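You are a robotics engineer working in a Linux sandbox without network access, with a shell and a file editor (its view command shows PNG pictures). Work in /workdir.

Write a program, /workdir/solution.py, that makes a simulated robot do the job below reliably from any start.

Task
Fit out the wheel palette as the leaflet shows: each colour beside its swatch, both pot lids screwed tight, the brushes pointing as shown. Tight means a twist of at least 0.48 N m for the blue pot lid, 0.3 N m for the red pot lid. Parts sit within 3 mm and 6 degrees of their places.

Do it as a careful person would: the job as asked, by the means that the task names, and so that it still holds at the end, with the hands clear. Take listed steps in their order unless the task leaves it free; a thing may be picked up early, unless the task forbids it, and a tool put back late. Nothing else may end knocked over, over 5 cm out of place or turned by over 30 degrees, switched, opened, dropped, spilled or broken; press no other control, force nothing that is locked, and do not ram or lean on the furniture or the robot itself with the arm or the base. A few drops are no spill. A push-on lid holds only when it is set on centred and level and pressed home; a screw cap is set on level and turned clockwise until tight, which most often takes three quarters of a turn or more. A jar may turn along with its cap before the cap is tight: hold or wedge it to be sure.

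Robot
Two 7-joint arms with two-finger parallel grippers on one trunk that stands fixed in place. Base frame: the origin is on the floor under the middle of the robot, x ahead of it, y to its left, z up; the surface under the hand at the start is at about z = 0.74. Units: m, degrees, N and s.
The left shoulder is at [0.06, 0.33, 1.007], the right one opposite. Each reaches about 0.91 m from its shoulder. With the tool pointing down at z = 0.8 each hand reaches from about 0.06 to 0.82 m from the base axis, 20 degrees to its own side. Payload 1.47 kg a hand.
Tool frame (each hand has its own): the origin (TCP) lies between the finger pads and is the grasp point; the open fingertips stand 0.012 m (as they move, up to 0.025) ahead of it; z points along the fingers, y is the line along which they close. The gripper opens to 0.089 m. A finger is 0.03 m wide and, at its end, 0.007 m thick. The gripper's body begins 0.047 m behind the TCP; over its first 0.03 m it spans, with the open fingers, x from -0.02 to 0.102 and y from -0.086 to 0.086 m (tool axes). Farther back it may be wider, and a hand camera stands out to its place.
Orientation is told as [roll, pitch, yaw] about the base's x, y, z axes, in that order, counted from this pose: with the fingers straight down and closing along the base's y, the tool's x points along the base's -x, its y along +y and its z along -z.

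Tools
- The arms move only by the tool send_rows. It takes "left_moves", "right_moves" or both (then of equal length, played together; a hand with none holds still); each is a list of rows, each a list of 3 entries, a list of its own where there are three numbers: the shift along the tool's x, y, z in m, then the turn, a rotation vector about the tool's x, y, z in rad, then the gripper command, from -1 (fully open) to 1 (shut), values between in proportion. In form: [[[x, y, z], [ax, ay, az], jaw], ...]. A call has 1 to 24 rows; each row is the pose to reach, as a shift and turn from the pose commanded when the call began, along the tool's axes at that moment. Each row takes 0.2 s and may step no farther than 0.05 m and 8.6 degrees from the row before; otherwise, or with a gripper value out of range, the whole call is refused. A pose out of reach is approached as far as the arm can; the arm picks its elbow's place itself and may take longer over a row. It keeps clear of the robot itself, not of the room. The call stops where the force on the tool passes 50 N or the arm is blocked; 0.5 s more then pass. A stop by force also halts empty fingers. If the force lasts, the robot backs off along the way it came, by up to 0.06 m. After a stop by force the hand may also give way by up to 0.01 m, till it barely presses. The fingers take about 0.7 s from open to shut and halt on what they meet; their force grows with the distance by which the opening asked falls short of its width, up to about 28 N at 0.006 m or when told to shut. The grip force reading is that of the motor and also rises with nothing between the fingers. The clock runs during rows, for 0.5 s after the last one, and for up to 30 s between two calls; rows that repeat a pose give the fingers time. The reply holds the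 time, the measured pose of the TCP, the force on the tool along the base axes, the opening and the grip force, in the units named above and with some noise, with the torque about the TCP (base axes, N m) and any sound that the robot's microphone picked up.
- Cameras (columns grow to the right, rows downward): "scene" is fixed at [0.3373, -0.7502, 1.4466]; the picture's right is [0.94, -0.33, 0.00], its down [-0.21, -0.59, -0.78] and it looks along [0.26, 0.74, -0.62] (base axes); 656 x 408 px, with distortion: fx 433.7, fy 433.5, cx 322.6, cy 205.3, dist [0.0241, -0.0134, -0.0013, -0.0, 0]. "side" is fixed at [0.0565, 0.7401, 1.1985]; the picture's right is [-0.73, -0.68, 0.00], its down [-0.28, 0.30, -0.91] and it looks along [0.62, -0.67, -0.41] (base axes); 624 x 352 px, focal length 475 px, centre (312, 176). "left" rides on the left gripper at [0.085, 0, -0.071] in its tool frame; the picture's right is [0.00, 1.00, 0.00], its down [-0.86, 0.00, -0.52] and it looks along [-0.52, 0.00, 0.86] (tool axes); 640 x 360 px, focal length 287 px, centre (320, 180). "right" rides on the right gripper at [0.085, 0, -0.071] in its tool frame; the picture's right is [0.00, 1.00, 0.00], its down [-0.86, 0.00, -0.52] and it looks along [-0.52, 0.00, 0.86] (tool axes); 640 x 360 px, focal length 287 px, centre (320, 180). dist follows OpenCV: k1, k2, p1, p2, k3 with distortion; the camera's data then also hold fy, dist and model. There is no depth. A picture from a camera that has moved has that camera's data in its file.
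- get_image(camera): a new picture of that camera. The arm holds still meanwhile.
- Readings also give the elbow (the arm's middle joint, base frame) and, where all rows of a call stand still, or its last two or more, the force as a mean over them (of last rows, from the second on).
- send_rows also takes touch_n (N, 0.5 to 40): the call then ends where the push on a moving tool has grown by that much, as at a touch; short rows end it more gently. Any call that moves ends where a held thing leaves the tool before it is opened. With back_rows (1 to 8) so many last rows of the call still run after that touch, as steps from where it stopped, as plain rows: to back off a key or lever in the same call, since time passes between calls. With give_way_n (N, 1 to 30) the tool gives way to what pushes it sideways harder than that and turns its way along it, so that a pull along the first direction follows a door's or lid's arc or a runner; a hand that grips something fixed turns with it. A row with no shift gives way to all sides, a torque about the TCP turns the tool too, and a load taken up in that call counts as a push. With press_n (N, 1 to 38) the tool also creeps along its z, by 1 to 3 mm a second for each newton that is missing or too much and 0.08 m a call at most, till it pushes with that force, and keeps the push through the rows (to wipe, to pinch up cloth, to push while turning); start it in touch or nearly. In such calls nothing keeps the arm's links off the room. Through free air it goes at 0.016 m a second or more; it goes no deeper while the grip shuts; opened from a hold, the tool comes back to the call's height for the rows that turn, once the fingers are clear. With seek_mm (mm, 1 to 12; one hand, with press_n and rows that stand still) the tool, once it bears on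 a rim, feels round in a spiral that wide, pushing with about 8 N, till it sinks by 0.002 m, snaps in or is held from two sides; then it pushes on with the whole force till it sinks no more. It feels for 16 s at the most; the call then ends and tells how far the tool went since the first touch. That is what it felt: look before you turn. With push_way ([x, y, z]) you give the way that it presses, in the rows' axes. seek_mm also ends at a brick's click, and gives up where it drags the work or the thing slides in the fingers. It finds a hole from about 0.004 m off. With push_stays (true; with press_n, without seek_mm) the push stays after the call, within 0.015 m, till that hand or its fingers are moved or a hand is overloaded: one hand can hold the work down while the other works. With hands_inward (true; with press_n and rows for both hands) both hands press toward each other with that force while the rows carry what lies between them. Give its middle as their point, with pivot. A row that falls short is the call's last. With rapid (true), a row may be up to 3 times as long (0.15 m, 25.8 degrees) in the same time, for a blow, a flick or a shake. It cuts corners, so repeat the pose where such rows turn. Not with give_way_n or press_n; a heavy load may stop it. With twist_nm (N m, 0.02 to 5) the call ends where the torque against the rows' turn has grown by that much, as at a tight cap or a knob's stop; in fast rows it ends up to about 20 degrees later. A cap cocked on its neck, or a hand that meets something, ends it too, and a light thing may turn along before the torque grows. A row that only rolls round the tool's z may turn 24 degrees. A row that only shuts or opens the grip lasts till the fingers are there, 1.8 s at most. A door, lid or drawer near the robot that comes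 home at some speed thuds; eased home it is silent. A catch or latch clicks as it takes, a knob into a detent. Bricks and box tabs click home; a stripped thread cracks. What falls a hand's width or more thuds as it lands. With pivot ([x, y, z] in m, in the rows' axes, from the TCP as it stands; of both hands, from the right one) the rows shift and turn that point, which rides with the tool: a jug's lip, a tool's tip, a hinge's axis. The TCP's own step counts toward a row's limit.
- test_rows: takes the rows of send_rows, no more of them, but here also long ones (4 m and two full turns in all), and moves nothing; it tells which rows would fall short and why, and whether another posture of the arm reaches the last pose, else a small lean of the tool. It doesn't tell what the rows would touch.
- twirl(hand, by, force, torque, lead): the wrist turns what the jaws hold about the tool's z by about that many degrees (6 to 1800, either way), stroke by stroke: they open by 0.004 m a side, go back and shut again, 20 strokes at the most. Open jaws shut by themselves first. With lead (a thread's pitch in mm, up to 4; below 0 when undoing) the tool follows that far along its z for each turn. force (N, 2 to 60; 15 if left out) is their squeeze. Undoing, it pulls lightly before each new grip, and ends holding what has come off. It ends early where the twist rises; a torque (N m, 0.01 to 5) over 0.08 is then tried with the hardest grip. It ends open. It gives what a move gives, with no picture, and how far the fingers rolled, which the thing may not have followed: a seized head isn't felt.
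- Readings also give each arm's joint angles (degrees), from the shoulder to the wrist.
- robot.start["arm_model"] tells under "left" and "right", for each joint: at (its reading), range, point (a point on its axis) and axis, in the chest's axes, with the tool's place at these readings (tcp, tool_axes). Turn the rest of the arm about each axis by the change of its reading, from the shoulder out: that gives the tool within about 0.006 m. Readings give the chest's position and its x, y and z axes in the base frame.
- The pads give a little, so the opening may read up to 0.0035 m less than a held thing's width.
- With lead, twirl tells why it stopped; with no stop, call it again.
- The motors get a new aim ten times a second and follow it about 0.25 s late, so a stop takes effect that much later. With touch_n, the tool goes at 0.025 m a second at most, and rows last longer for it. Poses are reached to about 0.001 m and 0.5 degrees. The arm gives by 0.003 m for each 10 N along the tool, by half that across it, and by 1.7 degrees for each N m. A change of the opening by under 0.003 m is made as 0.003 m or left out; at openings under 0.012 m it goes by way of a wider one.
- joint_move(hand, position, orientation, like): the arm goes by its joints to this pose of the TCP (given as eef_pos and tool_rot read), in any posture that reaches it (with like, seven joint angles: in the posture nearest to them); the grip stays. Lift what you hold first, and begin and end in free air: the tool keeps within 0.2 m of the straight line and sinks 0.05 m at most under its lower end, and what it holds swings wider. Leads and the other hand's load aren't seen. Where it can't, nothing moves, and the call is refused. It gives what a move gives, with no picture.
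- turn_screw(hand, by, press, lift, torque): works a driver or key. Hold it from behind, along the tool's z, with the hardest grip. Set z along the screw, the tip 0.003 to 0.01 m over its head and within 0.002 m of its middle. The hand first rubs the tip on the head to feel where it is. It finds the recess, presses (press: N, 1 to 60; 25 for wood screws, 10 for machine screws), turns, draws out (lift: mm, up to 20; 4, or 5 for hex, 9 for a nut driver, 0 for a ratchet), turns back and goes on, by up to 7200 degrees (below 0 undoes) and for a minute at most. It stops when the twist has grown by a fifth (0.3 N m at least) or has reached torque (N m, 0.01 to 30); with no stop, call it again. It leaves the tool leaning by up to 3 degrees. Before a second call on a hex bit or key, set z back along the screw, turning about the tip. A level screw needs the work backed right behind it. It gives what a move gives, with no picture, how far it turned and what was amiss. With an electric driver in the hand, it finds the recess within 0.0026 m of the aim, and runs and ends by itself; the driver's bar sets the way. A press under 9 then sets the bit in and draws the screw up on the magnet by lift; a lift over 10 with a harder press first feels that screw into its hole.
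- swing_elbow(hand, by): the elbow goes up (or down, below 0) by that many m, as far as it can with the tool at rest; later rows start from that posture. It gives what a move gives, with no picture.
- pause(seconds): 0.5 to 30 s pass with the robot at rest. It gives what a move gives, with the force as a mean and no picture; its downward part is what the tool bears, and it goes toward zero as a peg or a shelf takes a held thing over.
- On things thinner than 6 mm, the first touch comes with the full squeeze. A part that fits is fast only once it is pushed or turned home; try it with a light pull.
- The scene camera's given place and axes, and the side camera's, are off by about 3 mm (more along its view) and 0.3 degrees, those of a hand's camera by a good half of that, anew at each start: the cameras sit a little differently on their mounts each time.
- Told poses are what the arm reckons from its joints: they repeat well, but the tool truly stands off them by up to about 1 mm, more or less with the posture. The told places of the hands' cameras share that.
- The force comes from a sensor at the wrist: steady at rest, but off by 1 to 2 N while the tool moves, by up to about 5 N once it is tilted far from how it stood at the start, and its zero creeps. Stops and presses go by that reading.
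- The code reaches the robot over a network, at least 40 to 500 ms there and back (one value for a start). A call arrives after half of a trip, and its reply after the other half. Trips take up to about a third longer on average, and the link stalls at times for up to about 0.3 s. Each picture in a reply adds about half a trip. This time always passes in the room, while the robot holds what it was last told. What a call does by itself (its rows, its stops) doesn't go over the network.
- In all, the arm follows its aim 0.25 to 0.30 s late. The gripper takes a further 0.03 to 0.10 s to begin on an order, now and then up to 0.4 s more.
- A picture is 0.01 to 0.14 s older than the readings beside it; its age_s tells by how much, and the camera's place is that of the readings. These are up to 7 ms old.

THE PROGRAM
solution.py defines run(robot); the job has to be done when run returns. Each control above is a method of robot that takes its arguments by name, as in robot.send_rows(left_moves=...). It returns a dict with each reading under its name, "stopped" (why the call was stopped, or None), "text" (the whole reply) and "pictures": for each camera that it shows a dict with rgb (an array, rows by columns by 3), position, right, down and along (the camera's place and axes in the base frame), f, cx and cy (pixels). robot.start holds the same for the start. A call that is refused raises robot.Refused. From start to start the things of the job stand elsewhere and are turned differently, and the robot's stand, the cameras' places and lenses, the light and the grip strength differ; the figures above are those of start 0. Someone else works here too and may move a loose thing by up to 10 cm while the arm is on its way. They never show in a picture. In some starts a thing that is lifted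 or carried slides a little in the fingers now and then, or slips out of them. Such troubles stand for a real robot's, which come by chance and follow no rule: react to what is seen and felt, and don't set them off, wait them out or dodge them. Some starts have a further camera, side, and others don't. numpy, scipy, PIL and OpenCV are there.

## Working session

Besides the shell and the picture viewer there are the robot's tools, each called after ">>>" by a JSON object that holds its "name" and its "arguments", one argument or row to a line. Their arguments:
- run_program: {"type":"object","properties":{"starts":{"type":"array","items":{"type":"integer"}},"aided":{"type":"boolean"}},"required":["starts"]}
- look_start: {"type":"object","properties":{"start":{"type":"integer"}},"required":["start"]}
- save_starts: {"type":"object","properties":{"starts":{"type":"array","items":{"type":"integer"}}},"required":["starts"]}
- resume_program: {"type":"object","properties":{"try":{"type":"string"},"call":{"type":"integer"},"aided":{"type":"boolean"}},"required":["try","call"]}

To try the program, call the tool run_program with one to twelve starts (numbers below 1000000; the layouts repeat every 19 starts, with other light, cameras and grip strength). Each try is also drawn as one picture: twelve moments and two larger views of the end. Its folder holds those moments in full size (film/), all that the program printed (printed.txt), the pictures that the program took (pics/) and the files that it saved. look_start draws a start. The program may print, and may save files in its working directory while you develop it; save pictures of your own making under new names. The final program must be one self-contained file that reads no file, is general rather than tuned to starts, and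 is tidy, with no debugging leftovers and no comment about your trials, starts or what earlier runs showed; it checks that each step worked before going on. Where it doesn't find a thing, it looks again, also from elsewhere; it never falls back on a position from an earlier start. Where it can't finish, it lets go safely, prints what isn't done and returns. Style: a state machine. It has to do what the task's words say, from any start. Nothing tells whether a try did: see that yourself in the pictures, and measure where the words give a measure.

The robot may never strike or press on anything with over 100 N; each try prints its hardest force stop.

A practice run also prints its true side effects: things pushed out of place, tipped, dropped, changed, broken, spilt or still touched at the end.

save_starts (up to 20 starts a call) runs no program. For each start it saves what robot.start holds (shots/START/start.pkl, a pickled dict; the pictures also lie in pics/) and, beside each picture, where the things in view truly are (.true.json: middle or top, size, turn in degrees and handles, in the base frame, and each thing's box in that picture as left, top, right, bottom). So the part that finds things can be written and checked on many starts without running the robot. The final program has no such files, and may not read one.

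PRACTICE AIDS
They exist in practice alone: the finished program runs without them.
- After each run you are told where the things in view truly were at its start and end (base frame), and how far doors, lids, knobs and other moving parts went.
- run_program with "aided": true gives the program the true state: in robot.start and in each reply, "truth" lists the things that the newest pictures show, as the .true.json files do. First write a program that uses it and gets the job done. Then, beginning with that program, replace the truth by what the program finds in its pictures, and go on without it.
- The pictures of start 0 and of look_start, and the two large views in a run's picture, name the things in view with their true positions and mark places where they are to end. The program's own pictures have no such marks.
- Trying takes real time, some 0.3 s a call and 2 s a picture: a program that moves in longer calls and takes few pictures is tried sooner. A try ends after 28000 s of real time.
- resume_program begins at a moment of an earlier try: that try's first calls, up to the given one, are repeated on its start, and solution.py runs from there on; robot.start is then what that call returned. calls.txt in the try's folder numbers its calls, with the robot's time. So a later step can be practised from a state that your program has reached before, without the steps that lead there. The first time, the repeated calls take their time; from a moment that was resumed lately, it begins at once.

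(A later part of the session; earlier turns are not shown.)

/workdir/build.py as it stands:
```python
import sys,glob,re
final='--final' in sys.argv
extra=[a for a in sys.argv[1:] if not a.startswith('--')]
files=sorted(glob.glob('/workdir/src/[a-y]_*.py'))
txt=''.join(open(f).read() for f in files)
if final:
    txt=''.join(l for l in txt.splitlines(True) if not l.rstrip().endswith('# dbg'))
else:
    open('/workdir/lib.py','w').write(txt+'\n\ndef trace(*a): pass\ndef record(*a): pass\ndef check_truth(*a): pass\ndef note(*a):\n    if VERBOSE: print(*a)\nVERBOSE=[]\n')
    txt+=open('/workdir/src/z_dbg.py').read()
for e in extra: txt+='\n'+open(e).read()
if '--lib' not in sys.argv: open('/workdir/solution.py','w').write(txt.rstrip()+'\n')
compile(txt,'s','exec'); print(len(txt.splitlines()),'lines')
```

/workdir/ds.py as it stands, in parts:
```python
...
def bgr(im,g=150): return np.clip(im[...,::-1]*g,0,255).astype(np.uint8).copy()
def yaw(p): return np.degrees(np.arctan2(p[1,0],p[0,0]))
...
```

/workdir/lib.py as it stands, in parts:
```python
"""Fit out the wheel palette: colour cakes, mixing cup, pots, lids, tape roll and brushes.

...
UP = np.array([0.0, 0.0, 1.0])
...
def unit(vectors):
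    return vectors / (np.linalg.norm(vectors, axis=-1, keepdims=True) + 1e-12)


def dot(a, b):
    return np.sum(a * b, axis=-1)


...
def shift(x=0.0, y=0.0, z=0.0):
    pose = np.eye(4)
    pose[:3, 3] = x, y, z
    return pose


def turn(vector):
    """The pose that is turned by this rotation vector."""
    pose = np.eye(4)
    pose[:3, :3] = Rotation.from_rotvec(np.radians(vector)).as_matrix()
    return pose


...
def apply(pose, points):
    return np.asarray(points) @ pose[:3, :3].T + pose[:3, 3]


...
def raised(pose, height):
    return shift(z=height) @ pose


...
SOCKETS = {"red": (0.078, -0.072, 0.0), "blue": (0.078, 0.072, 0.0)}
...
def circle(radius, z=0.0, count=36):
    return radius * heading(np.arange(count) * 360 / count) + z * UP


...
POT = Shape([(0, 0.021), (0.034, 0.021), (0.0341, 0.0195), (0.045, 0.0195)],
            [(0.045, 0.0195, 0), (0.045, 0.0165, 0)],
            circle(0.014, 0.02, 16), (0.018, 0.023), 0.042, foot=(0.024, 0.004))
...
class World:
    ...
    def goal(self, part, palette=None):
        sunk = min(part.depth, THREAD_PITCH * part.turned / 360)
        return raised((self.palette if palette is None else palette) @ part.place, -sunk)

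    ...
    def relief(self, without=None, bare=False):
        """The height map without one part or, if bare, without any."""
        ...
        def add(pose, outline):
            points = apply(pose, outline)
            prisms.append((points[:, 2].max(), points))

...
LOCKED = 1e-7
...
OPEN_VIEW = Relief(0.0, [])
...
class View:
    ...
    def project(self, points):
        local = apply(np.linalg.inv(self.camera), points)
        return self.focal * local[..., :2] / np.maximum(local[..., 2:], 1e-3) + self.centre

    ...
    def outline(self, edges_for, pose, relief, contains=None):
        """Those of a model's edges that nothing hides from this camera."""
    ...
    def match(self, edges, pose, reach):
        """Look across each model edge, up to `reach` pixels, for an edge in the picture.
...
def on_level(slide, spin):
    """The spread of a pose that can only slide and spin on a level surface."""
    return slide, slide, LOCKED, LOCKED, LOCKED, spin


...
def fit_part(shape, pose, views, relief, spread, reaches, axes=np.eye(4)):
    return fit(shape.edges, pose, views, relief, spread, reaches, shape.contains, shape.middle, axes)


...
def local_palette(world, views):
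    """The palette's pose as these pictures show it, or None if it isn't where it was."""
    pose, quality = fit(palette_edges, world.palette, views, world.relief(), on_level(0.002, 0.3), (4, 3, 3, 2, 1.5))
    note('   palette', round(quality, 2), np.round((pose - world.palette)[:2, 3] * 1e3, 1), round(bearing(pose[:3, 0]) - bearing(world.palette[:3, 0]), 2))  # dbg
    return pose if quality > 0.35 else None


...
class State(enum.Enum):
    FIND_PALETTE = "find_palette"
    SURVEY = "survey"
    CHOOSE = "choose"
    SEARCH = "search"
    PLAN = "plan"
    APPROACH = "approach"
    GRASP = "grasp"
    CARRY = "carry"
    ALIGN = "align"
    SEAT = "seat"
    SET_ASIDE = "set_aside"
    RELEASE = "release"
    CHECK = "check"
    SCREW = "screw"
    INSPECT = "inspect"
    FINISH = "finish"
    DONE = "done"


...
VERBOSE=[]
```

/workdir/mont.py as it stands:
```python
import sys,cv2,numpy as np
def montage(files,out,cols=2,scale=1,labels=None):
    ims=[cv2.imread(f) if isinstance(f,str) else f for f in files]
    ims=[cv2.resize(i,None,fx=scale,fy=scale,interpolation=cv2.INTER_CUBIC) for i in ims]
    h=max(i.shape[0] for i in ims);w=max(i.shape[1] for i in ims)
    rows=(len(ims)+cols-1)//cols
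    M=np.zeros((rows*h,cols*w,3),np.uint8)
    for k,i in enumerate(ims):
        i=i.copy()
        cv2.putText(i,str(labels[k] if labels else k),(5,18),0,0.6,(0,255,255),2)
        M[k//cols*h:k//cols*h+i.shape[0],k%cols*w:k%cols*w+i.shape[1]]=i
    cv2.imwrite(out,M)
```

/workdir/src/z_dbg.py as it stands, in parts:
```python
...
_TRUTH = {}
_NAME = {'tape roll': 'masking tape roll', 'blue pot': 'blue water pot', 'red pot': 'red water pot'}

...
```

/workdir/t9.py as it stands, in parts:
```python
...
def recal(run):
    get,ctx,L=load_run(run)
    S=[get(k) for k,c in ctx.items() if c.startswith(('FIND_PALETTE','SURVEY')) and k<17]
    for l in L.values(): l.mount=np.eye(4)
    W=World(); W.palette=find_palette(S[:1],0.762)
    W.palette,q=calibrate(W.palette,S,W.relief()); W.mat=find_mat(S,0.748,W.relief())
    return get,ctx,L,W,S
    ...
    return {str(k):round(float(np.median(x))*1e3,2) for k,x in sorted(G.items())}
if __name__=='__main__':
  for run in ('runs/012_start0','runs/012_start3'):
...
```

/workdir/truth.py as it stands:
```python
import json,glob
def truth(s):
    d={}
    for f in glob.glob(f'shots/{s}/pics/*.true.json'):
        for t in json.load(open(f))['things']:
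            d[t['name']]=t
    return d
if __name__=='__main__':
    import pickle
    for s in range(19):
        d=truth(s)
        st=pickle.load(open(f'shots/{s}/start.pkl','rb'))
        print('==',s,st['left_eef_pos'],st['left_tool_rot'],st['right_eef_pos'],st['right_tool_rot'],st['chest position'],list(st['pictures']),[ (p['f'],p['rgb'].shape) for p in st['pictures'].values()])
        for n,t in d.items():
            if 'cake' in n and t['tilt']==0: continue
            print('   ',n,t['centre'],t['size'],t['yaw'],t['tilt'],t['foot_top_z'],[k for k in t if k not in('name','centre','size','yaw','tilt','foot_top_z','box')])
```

```bash
cd /workdir && grep -n "SCREW blue lid" runs/012_start0/trace.txt | head -3; awk '/^SCREW blue lid/{f=1} f{print; n++} n>75{exit}' runs/012_start0/trace.txt | cut -c1-330 | tail -42
```

```text
790:SCREW blue lid
   screw 515 -0.03
    697.5 r n20 [0.6944, -0.0785, 0.8249] [-0.3, -0.1, -48.2] miss [-0.8  0.3  0. ] 57.0 F[-0.7, -0.8, 0.4] M[0.13, -0.14, 0.01] w0.0468 26.8 st0.611 j6 65.7/66 j7 -107.4/-110 j5 -5.8 {'twist_nm': 0.1} stopped in row 3 (right hand): the torque grew by the amount asked; the commanded pose is now the measured one 
   screw 518 0.0
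    698.6 r n20 [0.6945, -0.0793, 0.8249] [-0.1, 0.1, -50.7] miss [-0.7 -0.5  0. ] 57.5 F[-0.7, -0.7, 0.4] M[0.12, -0.15, 0.0] w0.0468 26.8 st0.610 j6 65.4/65 j7 -105.3/-108 j5 -5.3 {'twist_nm': 0.1} stopped in row 3 (right hand): the torque grew by the amount asked; the commanded pose is now the measured one 
   screw 520 -0.01
    699.9 r n20 [0.6944, -0.0783, 0.8249] [-0.2, 0.1, -53.1] miss [-0.8  0.5  0. ] 57.6 F[-0.7, -0.6, 0.3] M[0.12, -0.14, 0.0] w0.0468 26.7 st0.611 j6 65.7/66 j7 -102.9/-105 j5 -5.1 {'twist_nm': 0.1} stopped in row 3 (right hand): the torque grew by the amount asked; the commanded pose is now the measured one 
   screw 523 -0.01
    701.0 r n20 [0.6946, -0.0787, 0.8249] [-0.3, 0.1, -55.2] miss [-0.6  0.1  0. ] 57.9 F[-0.6, -0.6, 0.5] M[0.1, -0.12, 0.01] w0.0468 27.2 st0.611 j6 65.8/66 j7 -101.0/-103 j5 -4.9 {'twist_nm': 0.1} stopped in row 3 (right hand): the torque grew by the amount asked; the commanded pose is now the measured one 
   screw 525 0.0
    702.1 r n20 [0.6946, -0.0787, 0.8249] [-0.3, 0.1, -56.6] miss [-0.6  0.1  0. ] 58.6 F[-0.5, -0.6, 0.4] M[0.12, -0.11, 0.01] w0.0468 27.4 st0.611 j6 65.8/66 j7 -99.7/-102 j5 -4.7 {'twist_nm': 0.1} stopped in row 2 (right hand): the torque grew by the amount asked; the commanded pose is now the measured one 
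   screw 526 0.0
    703.2 r n20 [0.6945, -0.0787, 0.8249] [-0.3, 0.1, -57.7] miss [-0.7  0.1  0. ] 58.9 F[-0.6, -0.6, 0.3] M[0.11, -0.12, 0.0] w0.0468 27.3 st0.611 j6 65.8/66 j7 -98.6/-101 j5 -4.6 {'twist_nm': 0.1} stopped in row 2 (right hand): the torque grew by the amount asked; the commanded pose is now the measured one 
   screw 527 -0.01
    704.3 r n20 [0.6946, -0.0787, 0.8249] [-0.3, 0.1, -59.0] miss [-0.6  0.1  0. ] 58.7 F[-0.6, -0.9, 0.4] M[0.15, -0.11, 0.01] w0.0468 27.3 st0.611 j6 65.8/66 j7 -97.3/-99 j5 -4.5 {'twist_nm': 0.1} stopped in row 2 (right hand): the torque grew by the amount asked; the commanded pose is now the measured one 
   screw 529 0.0
    705.4 r n20 [0.6945, -0.0787, 0.8249] [-0.3, 0.0, -59.9] miss [-0.7  0.1  0. ] 59.1 F[-0.7, -0.9, 0.5] M[0.15, -0.13, 0.01] w0.0468 26.8 st0.611 j6 65.8/66 j7 -96.4/-98 j5 -4.5 {'twist_nm': 0.1} stopped in row 2 (right hand): the torque grew by the amount asked; the commanded pose is now the measured one 
   screw 530 0.0
    706.5 r n20 [0.6946, -0.0788, 0.8248] [-0.3, 0.0, -61.3] miss [-0.6 -0.  -0.1] 58.6 F[-0.5, -0.7, 0.4] M[0.11, -0.11, 0.0] w0.0468 27.0 st0.611 j6 65.8/66 j7 -95.1/-97 j5 -4.3 {'twist_nm': 0.1} stopped in row 2 (right hand): the torque grew by the amount asked; the commanded pose is now the measured one 
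   screw 531 -0.01
    707.6 r n20 [0.6945, -0.0787, 0.8248] [-0.3, 0.0, -62.3] miss [-0.7  0.1 -0.1] 59.0 F[-0.4, -0.8, 0.5] M[0.14, -0.09, 0.01] w0.0468 27.1 st0.611 j6 65.8/66 j7 -94.2/-96 j5 -4.3 {'twist_nm': 0.1} stopped in row 2 (right hand): the torque grew by the amount asked; the commanded pose is now the measured one 
   screw 532 0.0
    708.6 r n20 [0.6946, -0.0788, 0.8248] [-0.3, 0.0, -62.6] miss [-0.6 -0.  -0.1] 59.7 F[-0.7, -0.7, 0.4] M[0.11, -0.13, 0.01] w0.0468 27.0 st0.611 j6 65.8/66 j7 -93.8/-96 j5 -4.3 {'twist_nm': 0.1} stopped in row 2 (right hand): the torque grew by the amount asked; the commanded pose is now the measured one 
   screw 532 0.0
    709.7 r n20 [0.6947, -0.0788, 0.8248] [-0.3, 0.0, -64.4] miss [-0.5 -0.  -0.1] 58.2 F[-0.8, -0.8, 0.5] M[0.13, -0.14, 0.01] w0.0468 27.5 st0.611 j6 65.8/66 j7 -92.1/-94 j5 -4.1 {'twist_nm': 0.1} stopped in row 2 (right hand): the torque grew by the amount asked; the commanded pose is now the measured one 
   screw 534 0.0
    710.9 r n20 [0.6945, -0.0788, 0.8248] [-0.3, 0.0, -65.6] miss [-0.7 -0.  -0.1] 58.8 F[-0.6, -0.9, 0.4] M[0.15, -0.14, 0.01] w0.0468 27.3 st0.611 j6 65.8/66 j7 -91.0/-93 j5 -4.0 {'twist_nm': 0.1} stopped in row 2 (right hand): the torque grew by the amount asked; the commanded pose is now the measured one 
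   screw 535 0.0
    711.9 r n20 [0.6946, -0.0788, 0.8248] [-0.3, 0.0, -66.2] miss [-0.6 -0.  -0.1] 59.4 F[-0.6, -0.8, 0.4] M[0.12, -0.1, 0.0] w0.0468 27.2 st0.611 j6 65.8/66 j7 -90.3/-92 j5 -4.0 {'twist_nm': 0.1} stopped in row 2 (right hand): the torque grew by the amount asked; the commanded pose is now the measured one 
   screw 536 -0.01
    713.0 r n20 [0.6944, -0.0792, 0.8247] [-0.3, -0.1, -67.9] miss [-0.8 -0.4 -0.2] 58.3 F[-0.7, -0.9, 0.4] M[0.15, -0.13, 0.0] w0.0468 27.0 st0.611 j6 65.8/66 j7 -88.7/-90 j5 -3.8 {'twist_nm': 0.1} stopped in row 2 (right hand): the torque grew by the amount asked; the commanded pose is now the measured one 
   screw 538 -0.01
    714.2 r n20 [0.6941, -0.0788, 0.8247] [-0.4, -0.1, -69.1] miss [-1.1 -0.  -0.2] 58.8 F[-0.9, -0.7, 0.4] M[0.12, -0.1, 0.03] w0.0468 27.2 st0.611 j6 65.9/66 j7 -87.5/-89 j5 -3.7 {'twist_nm': 0.1} stopped in row 2 (right hand): the torque grew by the amount asked; the commanded pose is now the measured one 
   screw 539 0.02
    715.2 r n20 [0.6942, -0.0789, 0.8248] [-0.4, 0.0, -69.6] miss [-1.  -0.1 -0.1] 59.5 F[-1.1, -0.7, 0.4] M[0.15, -0.1, 0.02] w0.0468 26.6 st0.611 j6 66.0/66 j7 -87.2/-89 j5 -3.7 {'twist_nm': 0.1} stopped in row 2 (right hand): the torque grew by the amount asked; the commanded pose is now the measured one 
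   screw 539 0.01
    716.2 r n20 [0.6942, -0.0791, 0.8247] [-0.3, -0.1, -69.9] miss [-1.  -0.3 -0.2] 59.7 F[-0.6, -0.8, 0.6] M[0.12, -0.12, 0.01] w0.0468 27.4 st0.611 j6 65.8/66 j7 -86.8/-88 j5 -3.8 {'twist_nm': 0.1} stopped in row 2 (right hand): the torque grew by the amount asked; the commanded pose is now the measured one 
   screw 540 0.0
    717.3 r n20 [0.6945, -0.0787, 0.825] [-0.4, -0.1, -71.2] miss [-0.7  0.1  0.1] 58.7 F[-0.6, -0.9, 0.3] M[0.13, -0.1, 0.0] w0.0468 27.1 st0.612 j6 66.1/66 j7 -85.5/-87 j5 -3.7 {'twist_nm': 0.1} stopped in row 2 (right hand): the torque grew by the amount asked; the commanded pose is now the measured one 
   screw 541 -0.01
    718.5 r n20 [0.6942, -0.0793, 0.8249] [-0.4, -0.2, -73.2] miss [-1.  -0.5  0. ] 58.0 F[-0.7, -1.2, 0.6] M[0.11, -0.11, 0.04] w0.0468 26.7 st0.611 j6 65.9/66 j7 -83.6/-85 j5 -3.5 {'twist_nm': 0.1} stopped in row 3 (right hand): the torque grew by the amount asked; the commanded pose is now the measured one 
   screw 543 0.03
    719.5 r n19 [0.6945, -0.0792, 0.8251] [-0.4, -0.3, -74.1] miss [-0.7 -0.4  0.2] 56.1 F[-0.9, -1.5, 0.6] M[0.13, -0.09, 0.04] w0.0468 27.1 st0.612 j6 66.2/66 j7 -82.6/-84 j5 -3.5 {'twist_nm': 0.1} stopped in row 2 (right hand): the torque grew by the amount asked; the commanded pose is now the measured one 
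```

```bash
cd /workdir && awk '/^ALIGN blue pot/{f=1} f{print; n++} n>16{exit}' runs/012_start0/trace.txt | cut -c1-420; head -5 runs/012_start0/calls.txt; wc -l runs/012_start0/calls.txt
```

```text
ALIGN blue pot
  picture 58 right
   held (0.78, array([-0.2, -0.1,  0. ]), array([-0. , -0. ,  0.9])) (0.81, array([ 0.4, -0. , -0.3]), array([ 0. , -0.7, -0.3]))
   TRUTH held blue pot [-0.  -0.6  0.5] tilt 0 0 yaw 1.2 0.0
   palette 0.89 [1.2 0.3] -0.1
SEAT blue pot
    457.3 r n3 [0.6964, -0.0782, 0.8445] [0.1, 0.0, -70.9] miss [-0.1 -0.1 -0.4] 0.1 F[-0.7, -0.2, 0.0] M[0.03, -0.12, 0.01] w0.0404 16.8 st0.614 j6 68.1/68 j7 -91.0/-88 j5 8.0   
    459.2 r n2 [0.6964, -0.0781, 0.8146] [0.0, 0.0, -70.9] miss [-0.1  0.  -0.3] 0.0 F[-0.7, 0.0, 0.2] M[0.02, -0.11, 0.01] w0.0404 17.4 st0.611 j6 64.5/64 j7 -91.1/-88 j5 8.0 {'touch_n': 5.0}  
    461.2 r n9 [0.6973, -0.0784, 0.8116] [0.1, 0.0, -70.9] miss [ 0.8 -0.3 12.7] 0.1 F[-0.6, -0.1, 0.8] M[0.02, -0.1, 0.01] w0.0404 17.2 st0.611 j6 64.3/64 j7 -91.1/-88 j5 7.9 {'touch_n': 5.0} stopped in row 6 (right hand): the force on the tool changed by as much as was asked; the commanded pose now lies on the row's line, as far along as t 
   gap 7.7
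    478.6 r n3 [0.6976, -0.0781, 0.8087] [1.7, -0.1, -67.8] miss [ 1.1  0.  -2.9] 3.5 F[1.6, 2.9, 6.3] M[0.24, -0.33, 0.07] w0.0404 17.0 st0.604 j6 60.4/60 j7 -93.5/-91 j5 6.0 {'press_n': 8, 'seek_mm': 3, 'push_way': [3.557172451479885e-14, -1.801357231961618e-15, 0.9999999999989999]}  {'the right tool went since the first touch': [0.0004, 0.0, -0.0032]}
   seek gap 4.8 [1.1 0. ]
CARRY blue pot
    479.5 r n1 [0.6951, -0.0828, 0.837] [0.0, -0.2, -67.3] miss [-2.5 -4.7 -8.7] 1.8 F[-0.8, -0.4, -1.7] M[0.05, -0.12, 0.0] w0.0404 16.4 st0.610 j6 66.4/66 j7 -93.8/-91 j5 5.3   
SET_ASIDE blue pot
CARRY blue pot
    480.7 r n1 [0.6959, -0.082, 0.8468] [0.2, -0.2, -67.3] miss [0.8 0.8 1.8] 0.2 F[-0.6, -0.4, 0.0] M[0.07, -0.09, 0.0] w0.0404 16.2 st0.612 j6 67.3/67 j7 -93.7/-91 j5 5.2   
1 3.7 s send_rows
2 5.2 s send_rows
3 5.5 s get_image
4 10.7 s send_rows
5 13.4 s send_rows
1207 runs/012_start0/calls.txt
```

```bash
cd /workdir && grep -n "^SCREW\|^SEAT.*lid\|^ALIGN.*lid" runs/012_start3/trace.txt | head; awk '/^SCREW/{f=1} f{print; n++} n>48{exit}' runs/012_start3/trace.txt | cut -c1-210 | grep -v screw | tail -32
```

```text
1027:ALIGN blue lid
1031:SEAT blue lid
2248:ALIGN red lid
2252:SEAT red lid
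2268:SCREW red lid
   1421.6 r n15 [0.2997, -0.6002, 1.0003] [0.1, -0.2, -93.4] miss [-0.3 -0.2  0.3] 0.2 F[-0.4, 0.2, 0.3] M[-0.06, -0.06, 0.02] w0.0888 0.0 st0.372 j6 68.7/69 j7 -134.9/-135 j5 -0.1   
   1426.4 l n20 [0.5412, -0.1329, 0.8487] [0.3, 0.0, 106.5] miss [-1.3 -0.1 -0.2] 0.4 F[1.2, 0.1, 1.4] M[0.0, 0.19, 0.01] w0.0569 0.0 st0.599 j6 69.7/65 j7 -43.9/-30 j5 30.1   
   1428.0 l n1 [0.5422, -0.1325, 0.8287] [0.3, 0.0, 106.5] miss [-0.3  0.3 -0.2] 0.4 F[0.7, -0.1, 1.2] M[0.03, 0.11, 0.01] w0.0569 0.1 st0.597 j6 67.6/63 j7 -44.5/-30 j5 31.0 {'touch_n': 5.0}  
   1429.8 l n1 [0.5417, -0.133, 0.829] [0.3, 0.0, 106.9] miss [-0.8 -0.2  0.1] 0.4 F[0.2, 0.3, 1.5] M[-0.04, 0.14, -0.01] w0.0468 16.7 st0.597 j6 67.7/63 j7 -44.1/-29 j5 31.2   
   1436.6 l n20 [0.5417, -0.1333, 0.8285] [0.3, 0.0, 47.0] miss [-0.8 -0.5  0.1] 0.4 F[-1.2, 0.1, 1.9] M[0.0, 0.31, 0.06] w0.0468 16.3 st0.598 j6 65.7/63 j7 -100.2/-89 j5 23.0 {'twist_nm': 0.1}  
   1441.4 l n20 [0.5416, -0.1329, 0.828] [-0.2, 0.0, -13.3] miss [-0.9 -0.1  0.1] 0.2 F[-0.7, 0.3, 1.1] M[0.02, 0.25, 0.05] w0.0468 16.8 st0.595 j6 64.8/62 j7 -160.5/-150 j5 22.6 {'twist_nm': 0.1}  
   1442.6 l n1 [0.5422, -0.1332, 0.8277] [-0.2, 0.0, -13.3] miss [-0.3 -0.4 -0.2] 0.2 F[1.1, 0.1, 1.3] M[0.01, 0.16, 0.01] w0.0569 0.1 st0.596 j6 64.8/62 j7 -160.5/-150 j5 22.6   
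   1446.8 l n17 [0.5423, -0.1321, 0.8273] [0.0, 0.0, 107.0] miss [-0.2  0.7 -0.6] 0.3 F[0.8, 0.3, 1.2] M[-0.04, 0.13, 0.0] w0.0569 0.1 st0.596 j6 70.0/62 j7 -47.4/-29 j5 39.4   
   1448.8 l n1 [0.542, -0.1333, 0.8282] [0.2, 0.0, 106.9] miss [-0.5 -0.5  0.3] 0.3 F[0.4, 0.0, 1.1] M[0.01, 0.13, 0.01] w0.0468 16.6 st0.597 j6 70.4/63 j7 -47.4/-29 j5 39.4   
   1455.2 l n20 [0.5419, -0.1333, 0.828] [0.4, 0.2, 46.9] miss [-0.6 -0.5  0.6] 0.5 F[-1.3, 0.6, 1.9] M[0.03, 0.27, 0.05] w0.0468 16.5 st0.598 j6 68.0/63 j7 -104.0/-89 j5 31.3 {'twist_nm': 0.1}  
   1460.0 l n20 [0.5414, -0.1329, 0.827] [-0.2, 0.0, -13.2] miss [-1.1 -0.1  0.1] 0.2 F[-1.9, 1.0, 1.6] M[0.05, 0.28, 0.05] w0.0468 16.6 st0.595 j6 64.8/62 j7 -160.5/-149 j5 22.8 {'twist_nm': 0.1}  
   1461.2 l n1 [0.5423, -0.1332, 0.8266] [-0.2, 0.1, -13.2] miss [-0.2 -0.4 -0.3] 0.2 F[0.5, 0.1, 1.3] M[0.0, 0.08, 0.01] w0.0571 0.0 st0.596 j6 64.9/62 j7 -160.5/-150 j5 22.9   
   1465.3 l n17 [0.542, -0.1335, 0.8266] [-0.1, 0.0, 106.9] miss [-0.5 -0.7 -0.3] 0.2 F[1.2, 0.0, 1.2] M[0.03, 0.18, 0.01] w0.0571 0.0 st0.596 j6 70.2/62 j7 -47.6/-29 j5 39.9   
   1467.2 l n1 [0.5419, -0.1328, 0.8269] [0.1, 0.1, 106.8] miss [-0.6 -0.   0. ] 0.2 F[-0.1, -1.1, 1.5] M[-0.09, 0.2, 0.05] w0.0468 16.6 st0.596 j6 70.2/62 j7 -47.8/-29 j5 40.1   
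   1472.0 l n20 [0.5415, -0.1328, 0.8265] [0.3, 0.4, 46.7] miss [-1.  -0.   0.1] 0.5 F[-1.1, -0.4, 1.1] M[0.0, 0.27, 0.05] w0.0468 16.2 st0.597 j6 67.8/63 j7 -104.5/-90 j5 31.7 {'twist_nm': 0.1}  
   1476.8 l n20 [0.5416, -0.1331, 0.8264] [-0.1, 0.3, -13.3] miss [-0.9 -0.3  0.5] 0.3 F[-2.2, -0.2, 1.9] M[0.02, 0.28, 0.05] w0.0468 16.1 st0.597 j6 65.4/63 j7 -160.6/-150 j5 23.1 {'twist_nm': 0.1}  
   1478.0 l n1 [0.542, -0.133, 0.8265] [-0.2, -0.1, -13.3] miss [-0.5 -0.2  0.6] 0.2 F[0.8, 0.2, 1.0] M[-0.02, 0.13, 0.0] w0.0569 0.0 st0.595 j6 64.5/62 j7 -160.8/-150 j5 23.1   
   1482.2 l n17 [0.5417, -0.1331, 0.8255] [0.0, -0.1, 106.9] miss [-0.8 -0.3 -0.4] 0.2 F[0.6, 0.4, 1.1] M[-0.04, 0.1, 0.01] w0.0569 0.0 st0.596 j6 70.5/62 j7 -47.8/-29 j5 40.6   
   1484.2 l n1 [0.5415, -0.1332, 0.8258] [0.0, -0.1, 106.8] miss [-1.  -0.4 -0.1] 0.1 F[0.3, 0.2, 1.2] M[-0.02, 0.08, 0.02] w0.0468 16.9 st0.596 j6 70.6/62 j7 -47.9/-29 j5 40.6   
   1491.0 l n20 [0.5416, -0.1331, 0.8254] [0.2, 0.1, 46.8] miss [-0.9 -0.3  0. ] 0.2 F[-2.0, 0.4, 1.5] M[0.0, 0.25, 0.05] w0.0468 16.4 st0.597 j6 67.8/63 j7 -104.5/-89 j5 32.1 {'twist_nm': 0.1}  
   1495.8 l n20 [0.5417, -0.1331, 0.8251] [0.0, 0.4, -13.3] miss [-0.8 -0.3  0.2] 0.4 F[-1.9, -0.4, 1.3] M[-0.05, 0.28, 0.05] w0.0468 16.6 st0.597 j6 65.6/63 j7 -160.9/-150 j5 23.6 {'twist_nm': 0.1}  
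   1497.0 l n1 [0.5418, -0.133, 0.8251] [-0.1, -0.1, -13.3] miss [-0.7 -0.2  0.2] 0.1 F[0.8, 0.0, 0.9] M[0.01, 0.12, 0.01] w0.0569 0.0 st0.595 j6 64.6/62 j7 -161.0/-149 j5 23.6   
   1501.3 l n17 [0.5418, -0.1333, 0.8251] [-0.2, 0.0, 106.7] miss [-0.7 -0.5  0.2] 0.2 F[0.6, -0.4, 1.3] M[0.07, 0.09, 0.01] w0.0569 0.1 st0.596 j6 70.1/62 j7 -48.0/-29 j5 40.6   
   1503.3 l n1 [0.5416, -0.1332, 0.825] [-0.1, 0.0, 106.7] miss [-0.9 -0.4  0.1] 0.1 F[0.7, 0.3, 1.0] M[-0.04, 0.16, 0.02] w0.0468 16.8 st0.596 j6 70.1/62 j7 -48.1/-29 j5 40.6   
   1507.8 l n20 [0.5418, -0.1328, 0.8251] [0.1, 0.0, 66.7] miss [-0.7 -0.   0.2] 20.0 F[0.7, 0.0, 1.3] M[0.02, 0.12, 0.01] w0.0468 16.0 st0.596 j6 68.0/62 j7 -85.7/-69 j5 34.4 {'twist_nm': 0.1} stopped in row 1
   1509.0 l n20 [0.5416, -0.1331, 0.8252] [0.2, 0.0, 64.5] miss [-0.9 -0.3  0.3] 57.8 F[0.3, 0.3, 1.5] M[0.01, 0.11, -0.01] w0.0468 16.5 st0.597 j6 68.3/63 j7 -87.8/-72 j5 34.4 {'twist_nm': 0.1} stopped in row 
   1510.3 l n20 [0.5419, -0.1329, 0.8252] [0.4, 0.2, 61.2] miss [-0.6 -0.1  0.3] 56.7 F[0.7, 0.2, 1.2] M[-0.02, 0.1, 0.02] w0.0468 16.1 st0.597 j6 68.5/63 j7 -91.1/-75 j5 34.2 {'twist_nm': 0.1} stopped in row 3
   1511.5 l n20 [0.5416, -0.1331, 0.8251] [0.3, 0.2, 58.9] miss [-0.9 -0.3  0.2] 57.7 F[0.7, 0.3, 1.3] M[-0.03, 0.12, 0.01] w0.0468 16.3 st0.597 j6 68.3/63 j7 -93.3/-77 j5 34.1 {'twist_nm': 0.1} stopped in row 
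   1512.7 l n20 [0.5417, -0.1328, 0.8251] [0.2, 0.3, 56.6] miss [-0.8 -0.   0.2] 57.7 F[0.8, 0.0, 1.0] M[0.01, 0.11, 0.01] w0.0468 17.1 st0.596 j6 68.1/62 j7 -95.7/-80 j5 34.1 {'twist_nm': 0.1} stopped in row 3
   1513.9 l n20 [0.542, -0.133, 0.8251] [0.3, 0.2, 54.5] miss [-0.5 -0.2  0.2] 57.9 F[0.6, 0.0, 1.2] M[0.02, 0.07, 0.01] w0.0468 16.5 st0.597 j6 68.4/63 j7 -97.7/-82 j5 34.0 {'twist_nm': 0.1} stopped in row 3 (
   1515.1 l n20 [0.5416, -0.1329, 0.825] [0.2, 0.2, 52.5] miss [-0.9 -0.1  0.1] 58.0 F[0.7, 0.0, 1.5] M[0.01, 0.12, 0.0] w0.0468 16.6 st0.596 j6 68.1/62 j7 -99.7/-84 j5 34.0 {'twist_nm': 0.1} stopped in row 3 (
   1516.3 l n20 [0.542, -0.133, 0.8252] [0.3, 0.3, 51.0] miss [-0.5 -0.2  0.3] 58.5 F[0.8, 0.0, 1.2] M[0.01, 0.11, 0.01] w0.0468 16.5 st0.597 j6 68.5/63 j7 -101.2/-85 j5 34.0 {'twist_nm': 0.1} stopped in row 3 
```

```bash
cd /workdir && export OMP_NUM_THREADS=1 OPENBLAS_NUM_THREADS=1 && python build.py --lib && cat > t10.py <<'E'
from ds import *
from t9 import recal
import lib
NAME = {'tape roll': 'masking tape roll', 'blue pot': 'blue water pot'}
def radial(shape,pose,v,relief=OPEN_VIEW):
    e=v.outline(shape.edges,pose,relief,shape.contains)
    P,g,o,d=v.match(e,pose,2.5)
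    out={}
    r=np.round(np.hypot(e[:,0],e[:,1]),4); z=np.round(e[:,2],4)
    rad=unit(e[:,:3]*(1,1,0))@pose[:3,:3].T; gr=dot(g,rad)
    for k in range(len(e)):
        key=('side',r[k]) if abs(e[k,5])>0.5 else (z[k],r[k]) if sum((z==z[k])&(r==r[k]))>4 else ('foot',0)
        if d[k]>0.6 and abs(gr[k])>600: out.setdefault(key,[]).append(o[k]/gr[k]*1e3)
    return out
if __name__=='__main__':
  R={}
  for run in ('runs/012_start0','runs/012_start3'):
    get,ctx,L,W,S=recal(run)
    parts={p.name:p for p in W.parts}
    print(run,W.palette[:3,3],yaw(W.palette),S[0].truth.get('wheel palette'))
    for k,c in ctx.items():
        if c.startswith(('ALIGN','APPROACH')) and k<110:
            n=c.split(' ',1)[1]; p=parts[n]
            v=get(k); t=v.truth.get(NAME.get(n,n.replace('cake','colour cake')))
            if not t or t['tilt']>2: continue
            pose=shift(*t['centre'])@turn(UP*t['yaw'])@shift(*-p.shape.middle)
            if p.shape is POT: pose=raised(pose,0.0005)
            f,q=fit_part(p.shape,pose,[v],OPEN_VIEW,on_level(0.003,3 if p.shape.foot else LOCKED),(4,3,3,2,1.5))
            if q<0.45: continue
            for key,x in radial(p.shape,f,v).items(): R.setdefault((n.split()[-1],c.split()[0],key),[]).append(np.median(x))
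  for k in sorted(R,key=str): print(k[:2],[str(a) for a in k[2]],len(R[k]),np.round(np.median(R[k]),2),np.round(np.std(R[k]),2))
E
python t10.py
```

```text
1537 lines
runs/012_start0 [ 0.6232 -0.0005  0.762 ] -89.93236159494515 {'name': 'wheel palette', 'centre': [0.623, 0.0, 0.765], 'size': [0.33, 0.218, 0.034], 'yaw': -90.0, 'tilt': 0, 'foot_top_z': [0.748, 0.782]}
runs/012_start3 [ 0.6225 -0.049   0.7621] -89.96913526723456 {'name': 'wheel palette', 'centre': [0.623, -0.05, 0.765], 'size': [0.33, 0.218, 0.034], 'yaw': -90.0, 'tilt': 0, 'foot_top_z': [0.748, 0.782]}
('cake', 'ALIGN') ['side', '0.015'] 5 -0.12 0.33
('cake', 'ALIGN') ['0.0', '0.015'] 29 -0.35 0.14
('cake', 'ALIGN') ['0.016', '0.015'] 29 -0.06 0.16
('cake', 'APPROACH') ['side', '0.015'] 22 0.01 0.26
('cake', 'APPROACH') ['0.0', '0.015'] 22 -0.19 0.11
('cake', 'APPROACH') ['0.016', '0.015'] 22 -0.0 0.1
('cup', 'ALIGN') ['side', '0.027'] 8 0.21 0.11
('cup', 'ALIGN') ['0.0', '0.027'] 8 -0.04 0.1
('cup', 'ALIGN') ['0.0212', '0.027'] 8 0.52 0.34
('cup', 'ALIGN') ['0.0215', '0.0243'] 8 -0.09 0.12
('cup', 'APPROACH') ['side', '0.027'] 6 0.01 0.09
('cup', 'APPROACH') ['0.0', '0.027'] 6 -0.07 0.1
('cup', 'APPROACH') ['0.0212', '0.027'] 6 0.25 0.11
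('cup', 'APPROACH') ['0.0215', '0.0243'] 6 -0.18 0.06
('pot', 'ALIGN') ['foot', '0'] 4 -0.44 0.05
('pot', 'ALIGN') ['side', '0.021'] 4 0.05 0.07
('pot', 'ALIGN') ['0.045', '0.0165'] 4 0.05 0.07
('pot', 'ALIGN') ['0.045', '0.0195'] 4 -0.07 0.13
('pot', 'APPROACH') ['foot', '0'] 6 -0.18 0.06
('pot', 'APPROACH') ['side', '0.0195'] 6 -0.24 0.13
('pot', 'APPROACH') ['side', '0.021'] 6 0.21 0.04
('pot', 'APPROACH') ['0.045', '0.0165'] 6 -0.05 0.02
('pot', 'APPROACH') ['0.045', '0.0195'] 6 -0.02 0.01
('roll', 'ALIGN') ['side', '0.0205'] 1 0.25 0.0
('roll', 'ALIGN') ['0.0', '0.0205'] 1 0.03 0.0
('roll', 'ALIGN') ['0.018', '0.012'] 1 0.25 0.0
('roll', 'ALIGN') ['0.018', '0.0205'] 1 1.1 0.0
('roll', 'APPROACH') ['side', '0.0205'] 1 0.12 0.0
('roll', 'APPROACH') ['0.0', '0.0205'] 1 0.04 0.0
('roll', 'APPROACH') ['0.018', '0.012'] 1 0.31 0.0
('roll', 'APPROACH') ['0.018', '0.0205'] 1 0.52 0.0
```

```bash
cd /workdir && export OMP_NUM_THREADS=1 OPENBLAS_NUM_THREADS=1 && cat > t11.py <<'E'
from ds import *
from t9 import recal
import mont
NAME = {'tape roll': 'masking tape roll', 'blue pot': 'blue water pot'}
get,ctx,L,W,S=recal('runs/012_start0')
parts={p.name:p for p in W.parts}
ims=[];seen=set()
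for k,c in ctx.items():
    if c in('ALIGN blue pot','ALIGN tape roll','ALIGN mixing cup','ALIGN blue lid','ALIGN red brush','ALIGN grey cake') and c not in seen:
        seen.add(c); n=c[6:]; p=parts[n]; v=get(k); t=v.truth.get(NAME.get(n,n.replace('cake','colour cake')))
        im=bgr(v.image,170)
        print(k,c,t)
        im=cv2.resize(im[60:360,150:490],None,fx=1.5,fy=1.5,interpolation=cv2.INTER_CUBIC)
        ims.append(im)
mont.montage(ims,'v/a.png',cols=3)
E
python t11.py
```

```text
46 ALIGN grey cake {'name': 'grey colour cake', 'centre': [0.665, 0.129, 0.811], 'size': [0.03, 0.03, 0.016], 'yaw': 114.0, 'tilt': 0, 'foot_top_z': [0.803, 0.819]}
55 ALIGN mixing cup {'name': 'mixing cup', 'centre': [0.623, 0.058, 0.814], 'size': [0.054, 0.054, 0.022], 'yaw': 153.0, 'tilt': 1, 'foot_top_z': [0.803, 0.826]}
58 ALIGN blue pot {'name': 'blue water pot', 'centre': [0.695, -0.077, 0.825], 'size': [0.048, 0.048, 0.045], 'yaw': -90.0, 'tilt': 0, 'foot_top_z': [0.803, 0.848]}
70 ALIGN blue lid None
84 ALIGN tape roll {'name': 'masking tape roll', 'centre': [0.623, -0.053, 0.812], 'size': [0.042, 0.04, 0.018], 'yaw': -177.0, 'tilt': 0, 'foot_top_z': [0.803, 0.821]}
87 ALIGN red brush None
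```

View /workdir/v/a.png

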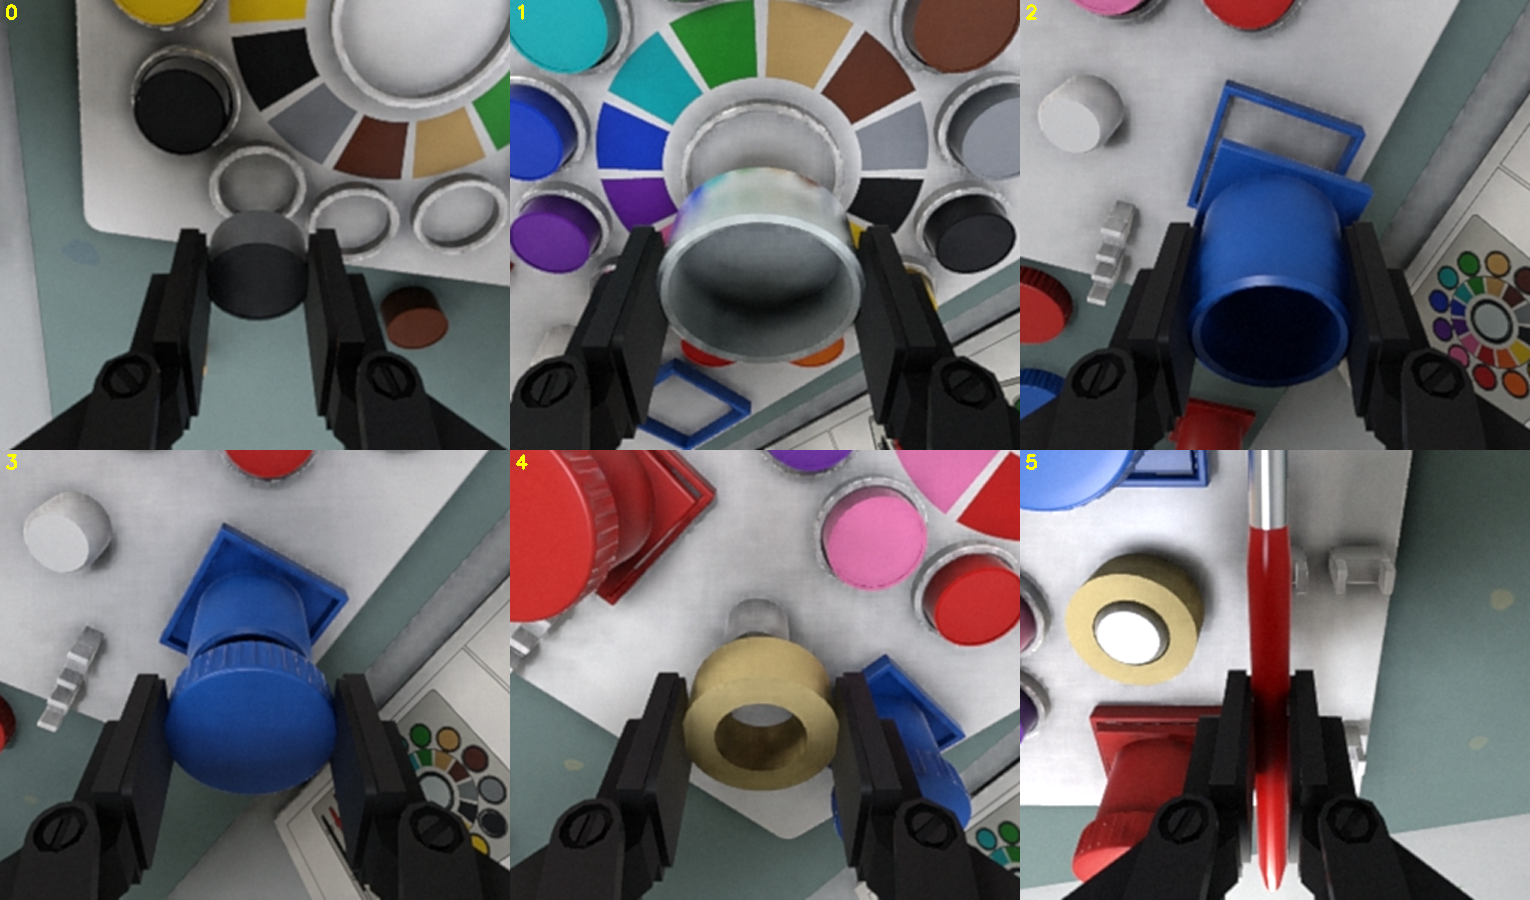

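```bash
cd /workdir && export OMP_NUM_THREADS=1 OPENBLAS_NUM_THREADS=1 && cat > t11.py <<'E'
from ds import *
from t9 import recal
import mont,lib
lib.VERBOSE.append(1)
get,ctx,L,W,S=recal('runs/012_start0')
parts={p.name:p for p in W.parts}
ims=[]
for p in W.parts:
    if p.step<6: p.pose=W.goal(p)
def show(v,pose,rel):
    im=cv2.resize(bgr(v.image,170),None,fx=2.4,fy=2.4,interpolation=cv2.INTER_CUBIC)
    e=v.outline(palette_edges,pose,rel)
    P,g,o,d=v.match(e,pose,3)
    for q,dd in zip(v.project(P),d):
        q=(q+0.5)*2.4-0.5; cv2.circle(im,tuple(np.round(q*8).astype(int)),10,(0,255,0) if dd>0.5 else (0,0,255),-1,cv2.LINE_AA,3)
    return im
v=get(58); p=parts['blue pot']; p.pose=shift(0.695,-0.0775,0.8028)@turn(UP*0.5)
pose=local_palette(W,[v]); ims.append(show(v,W.palette,W.relief()))
print(apply(pose,SOCKETS['blue']),apply(W.palette,SOCKETS['blue']))
cv2.imwrite('v/a.png',ims[0])
E
python t11.py
```

```text
palette score 0.7361194491386414
mat 0.1169600561261177 0.5674226999878602
   palette 0.95 [-0.2  0.4] -0.08
[ 0.695  -0.0782  0.762 ] [ 0.6953 -0.0784  0.762 ]
```

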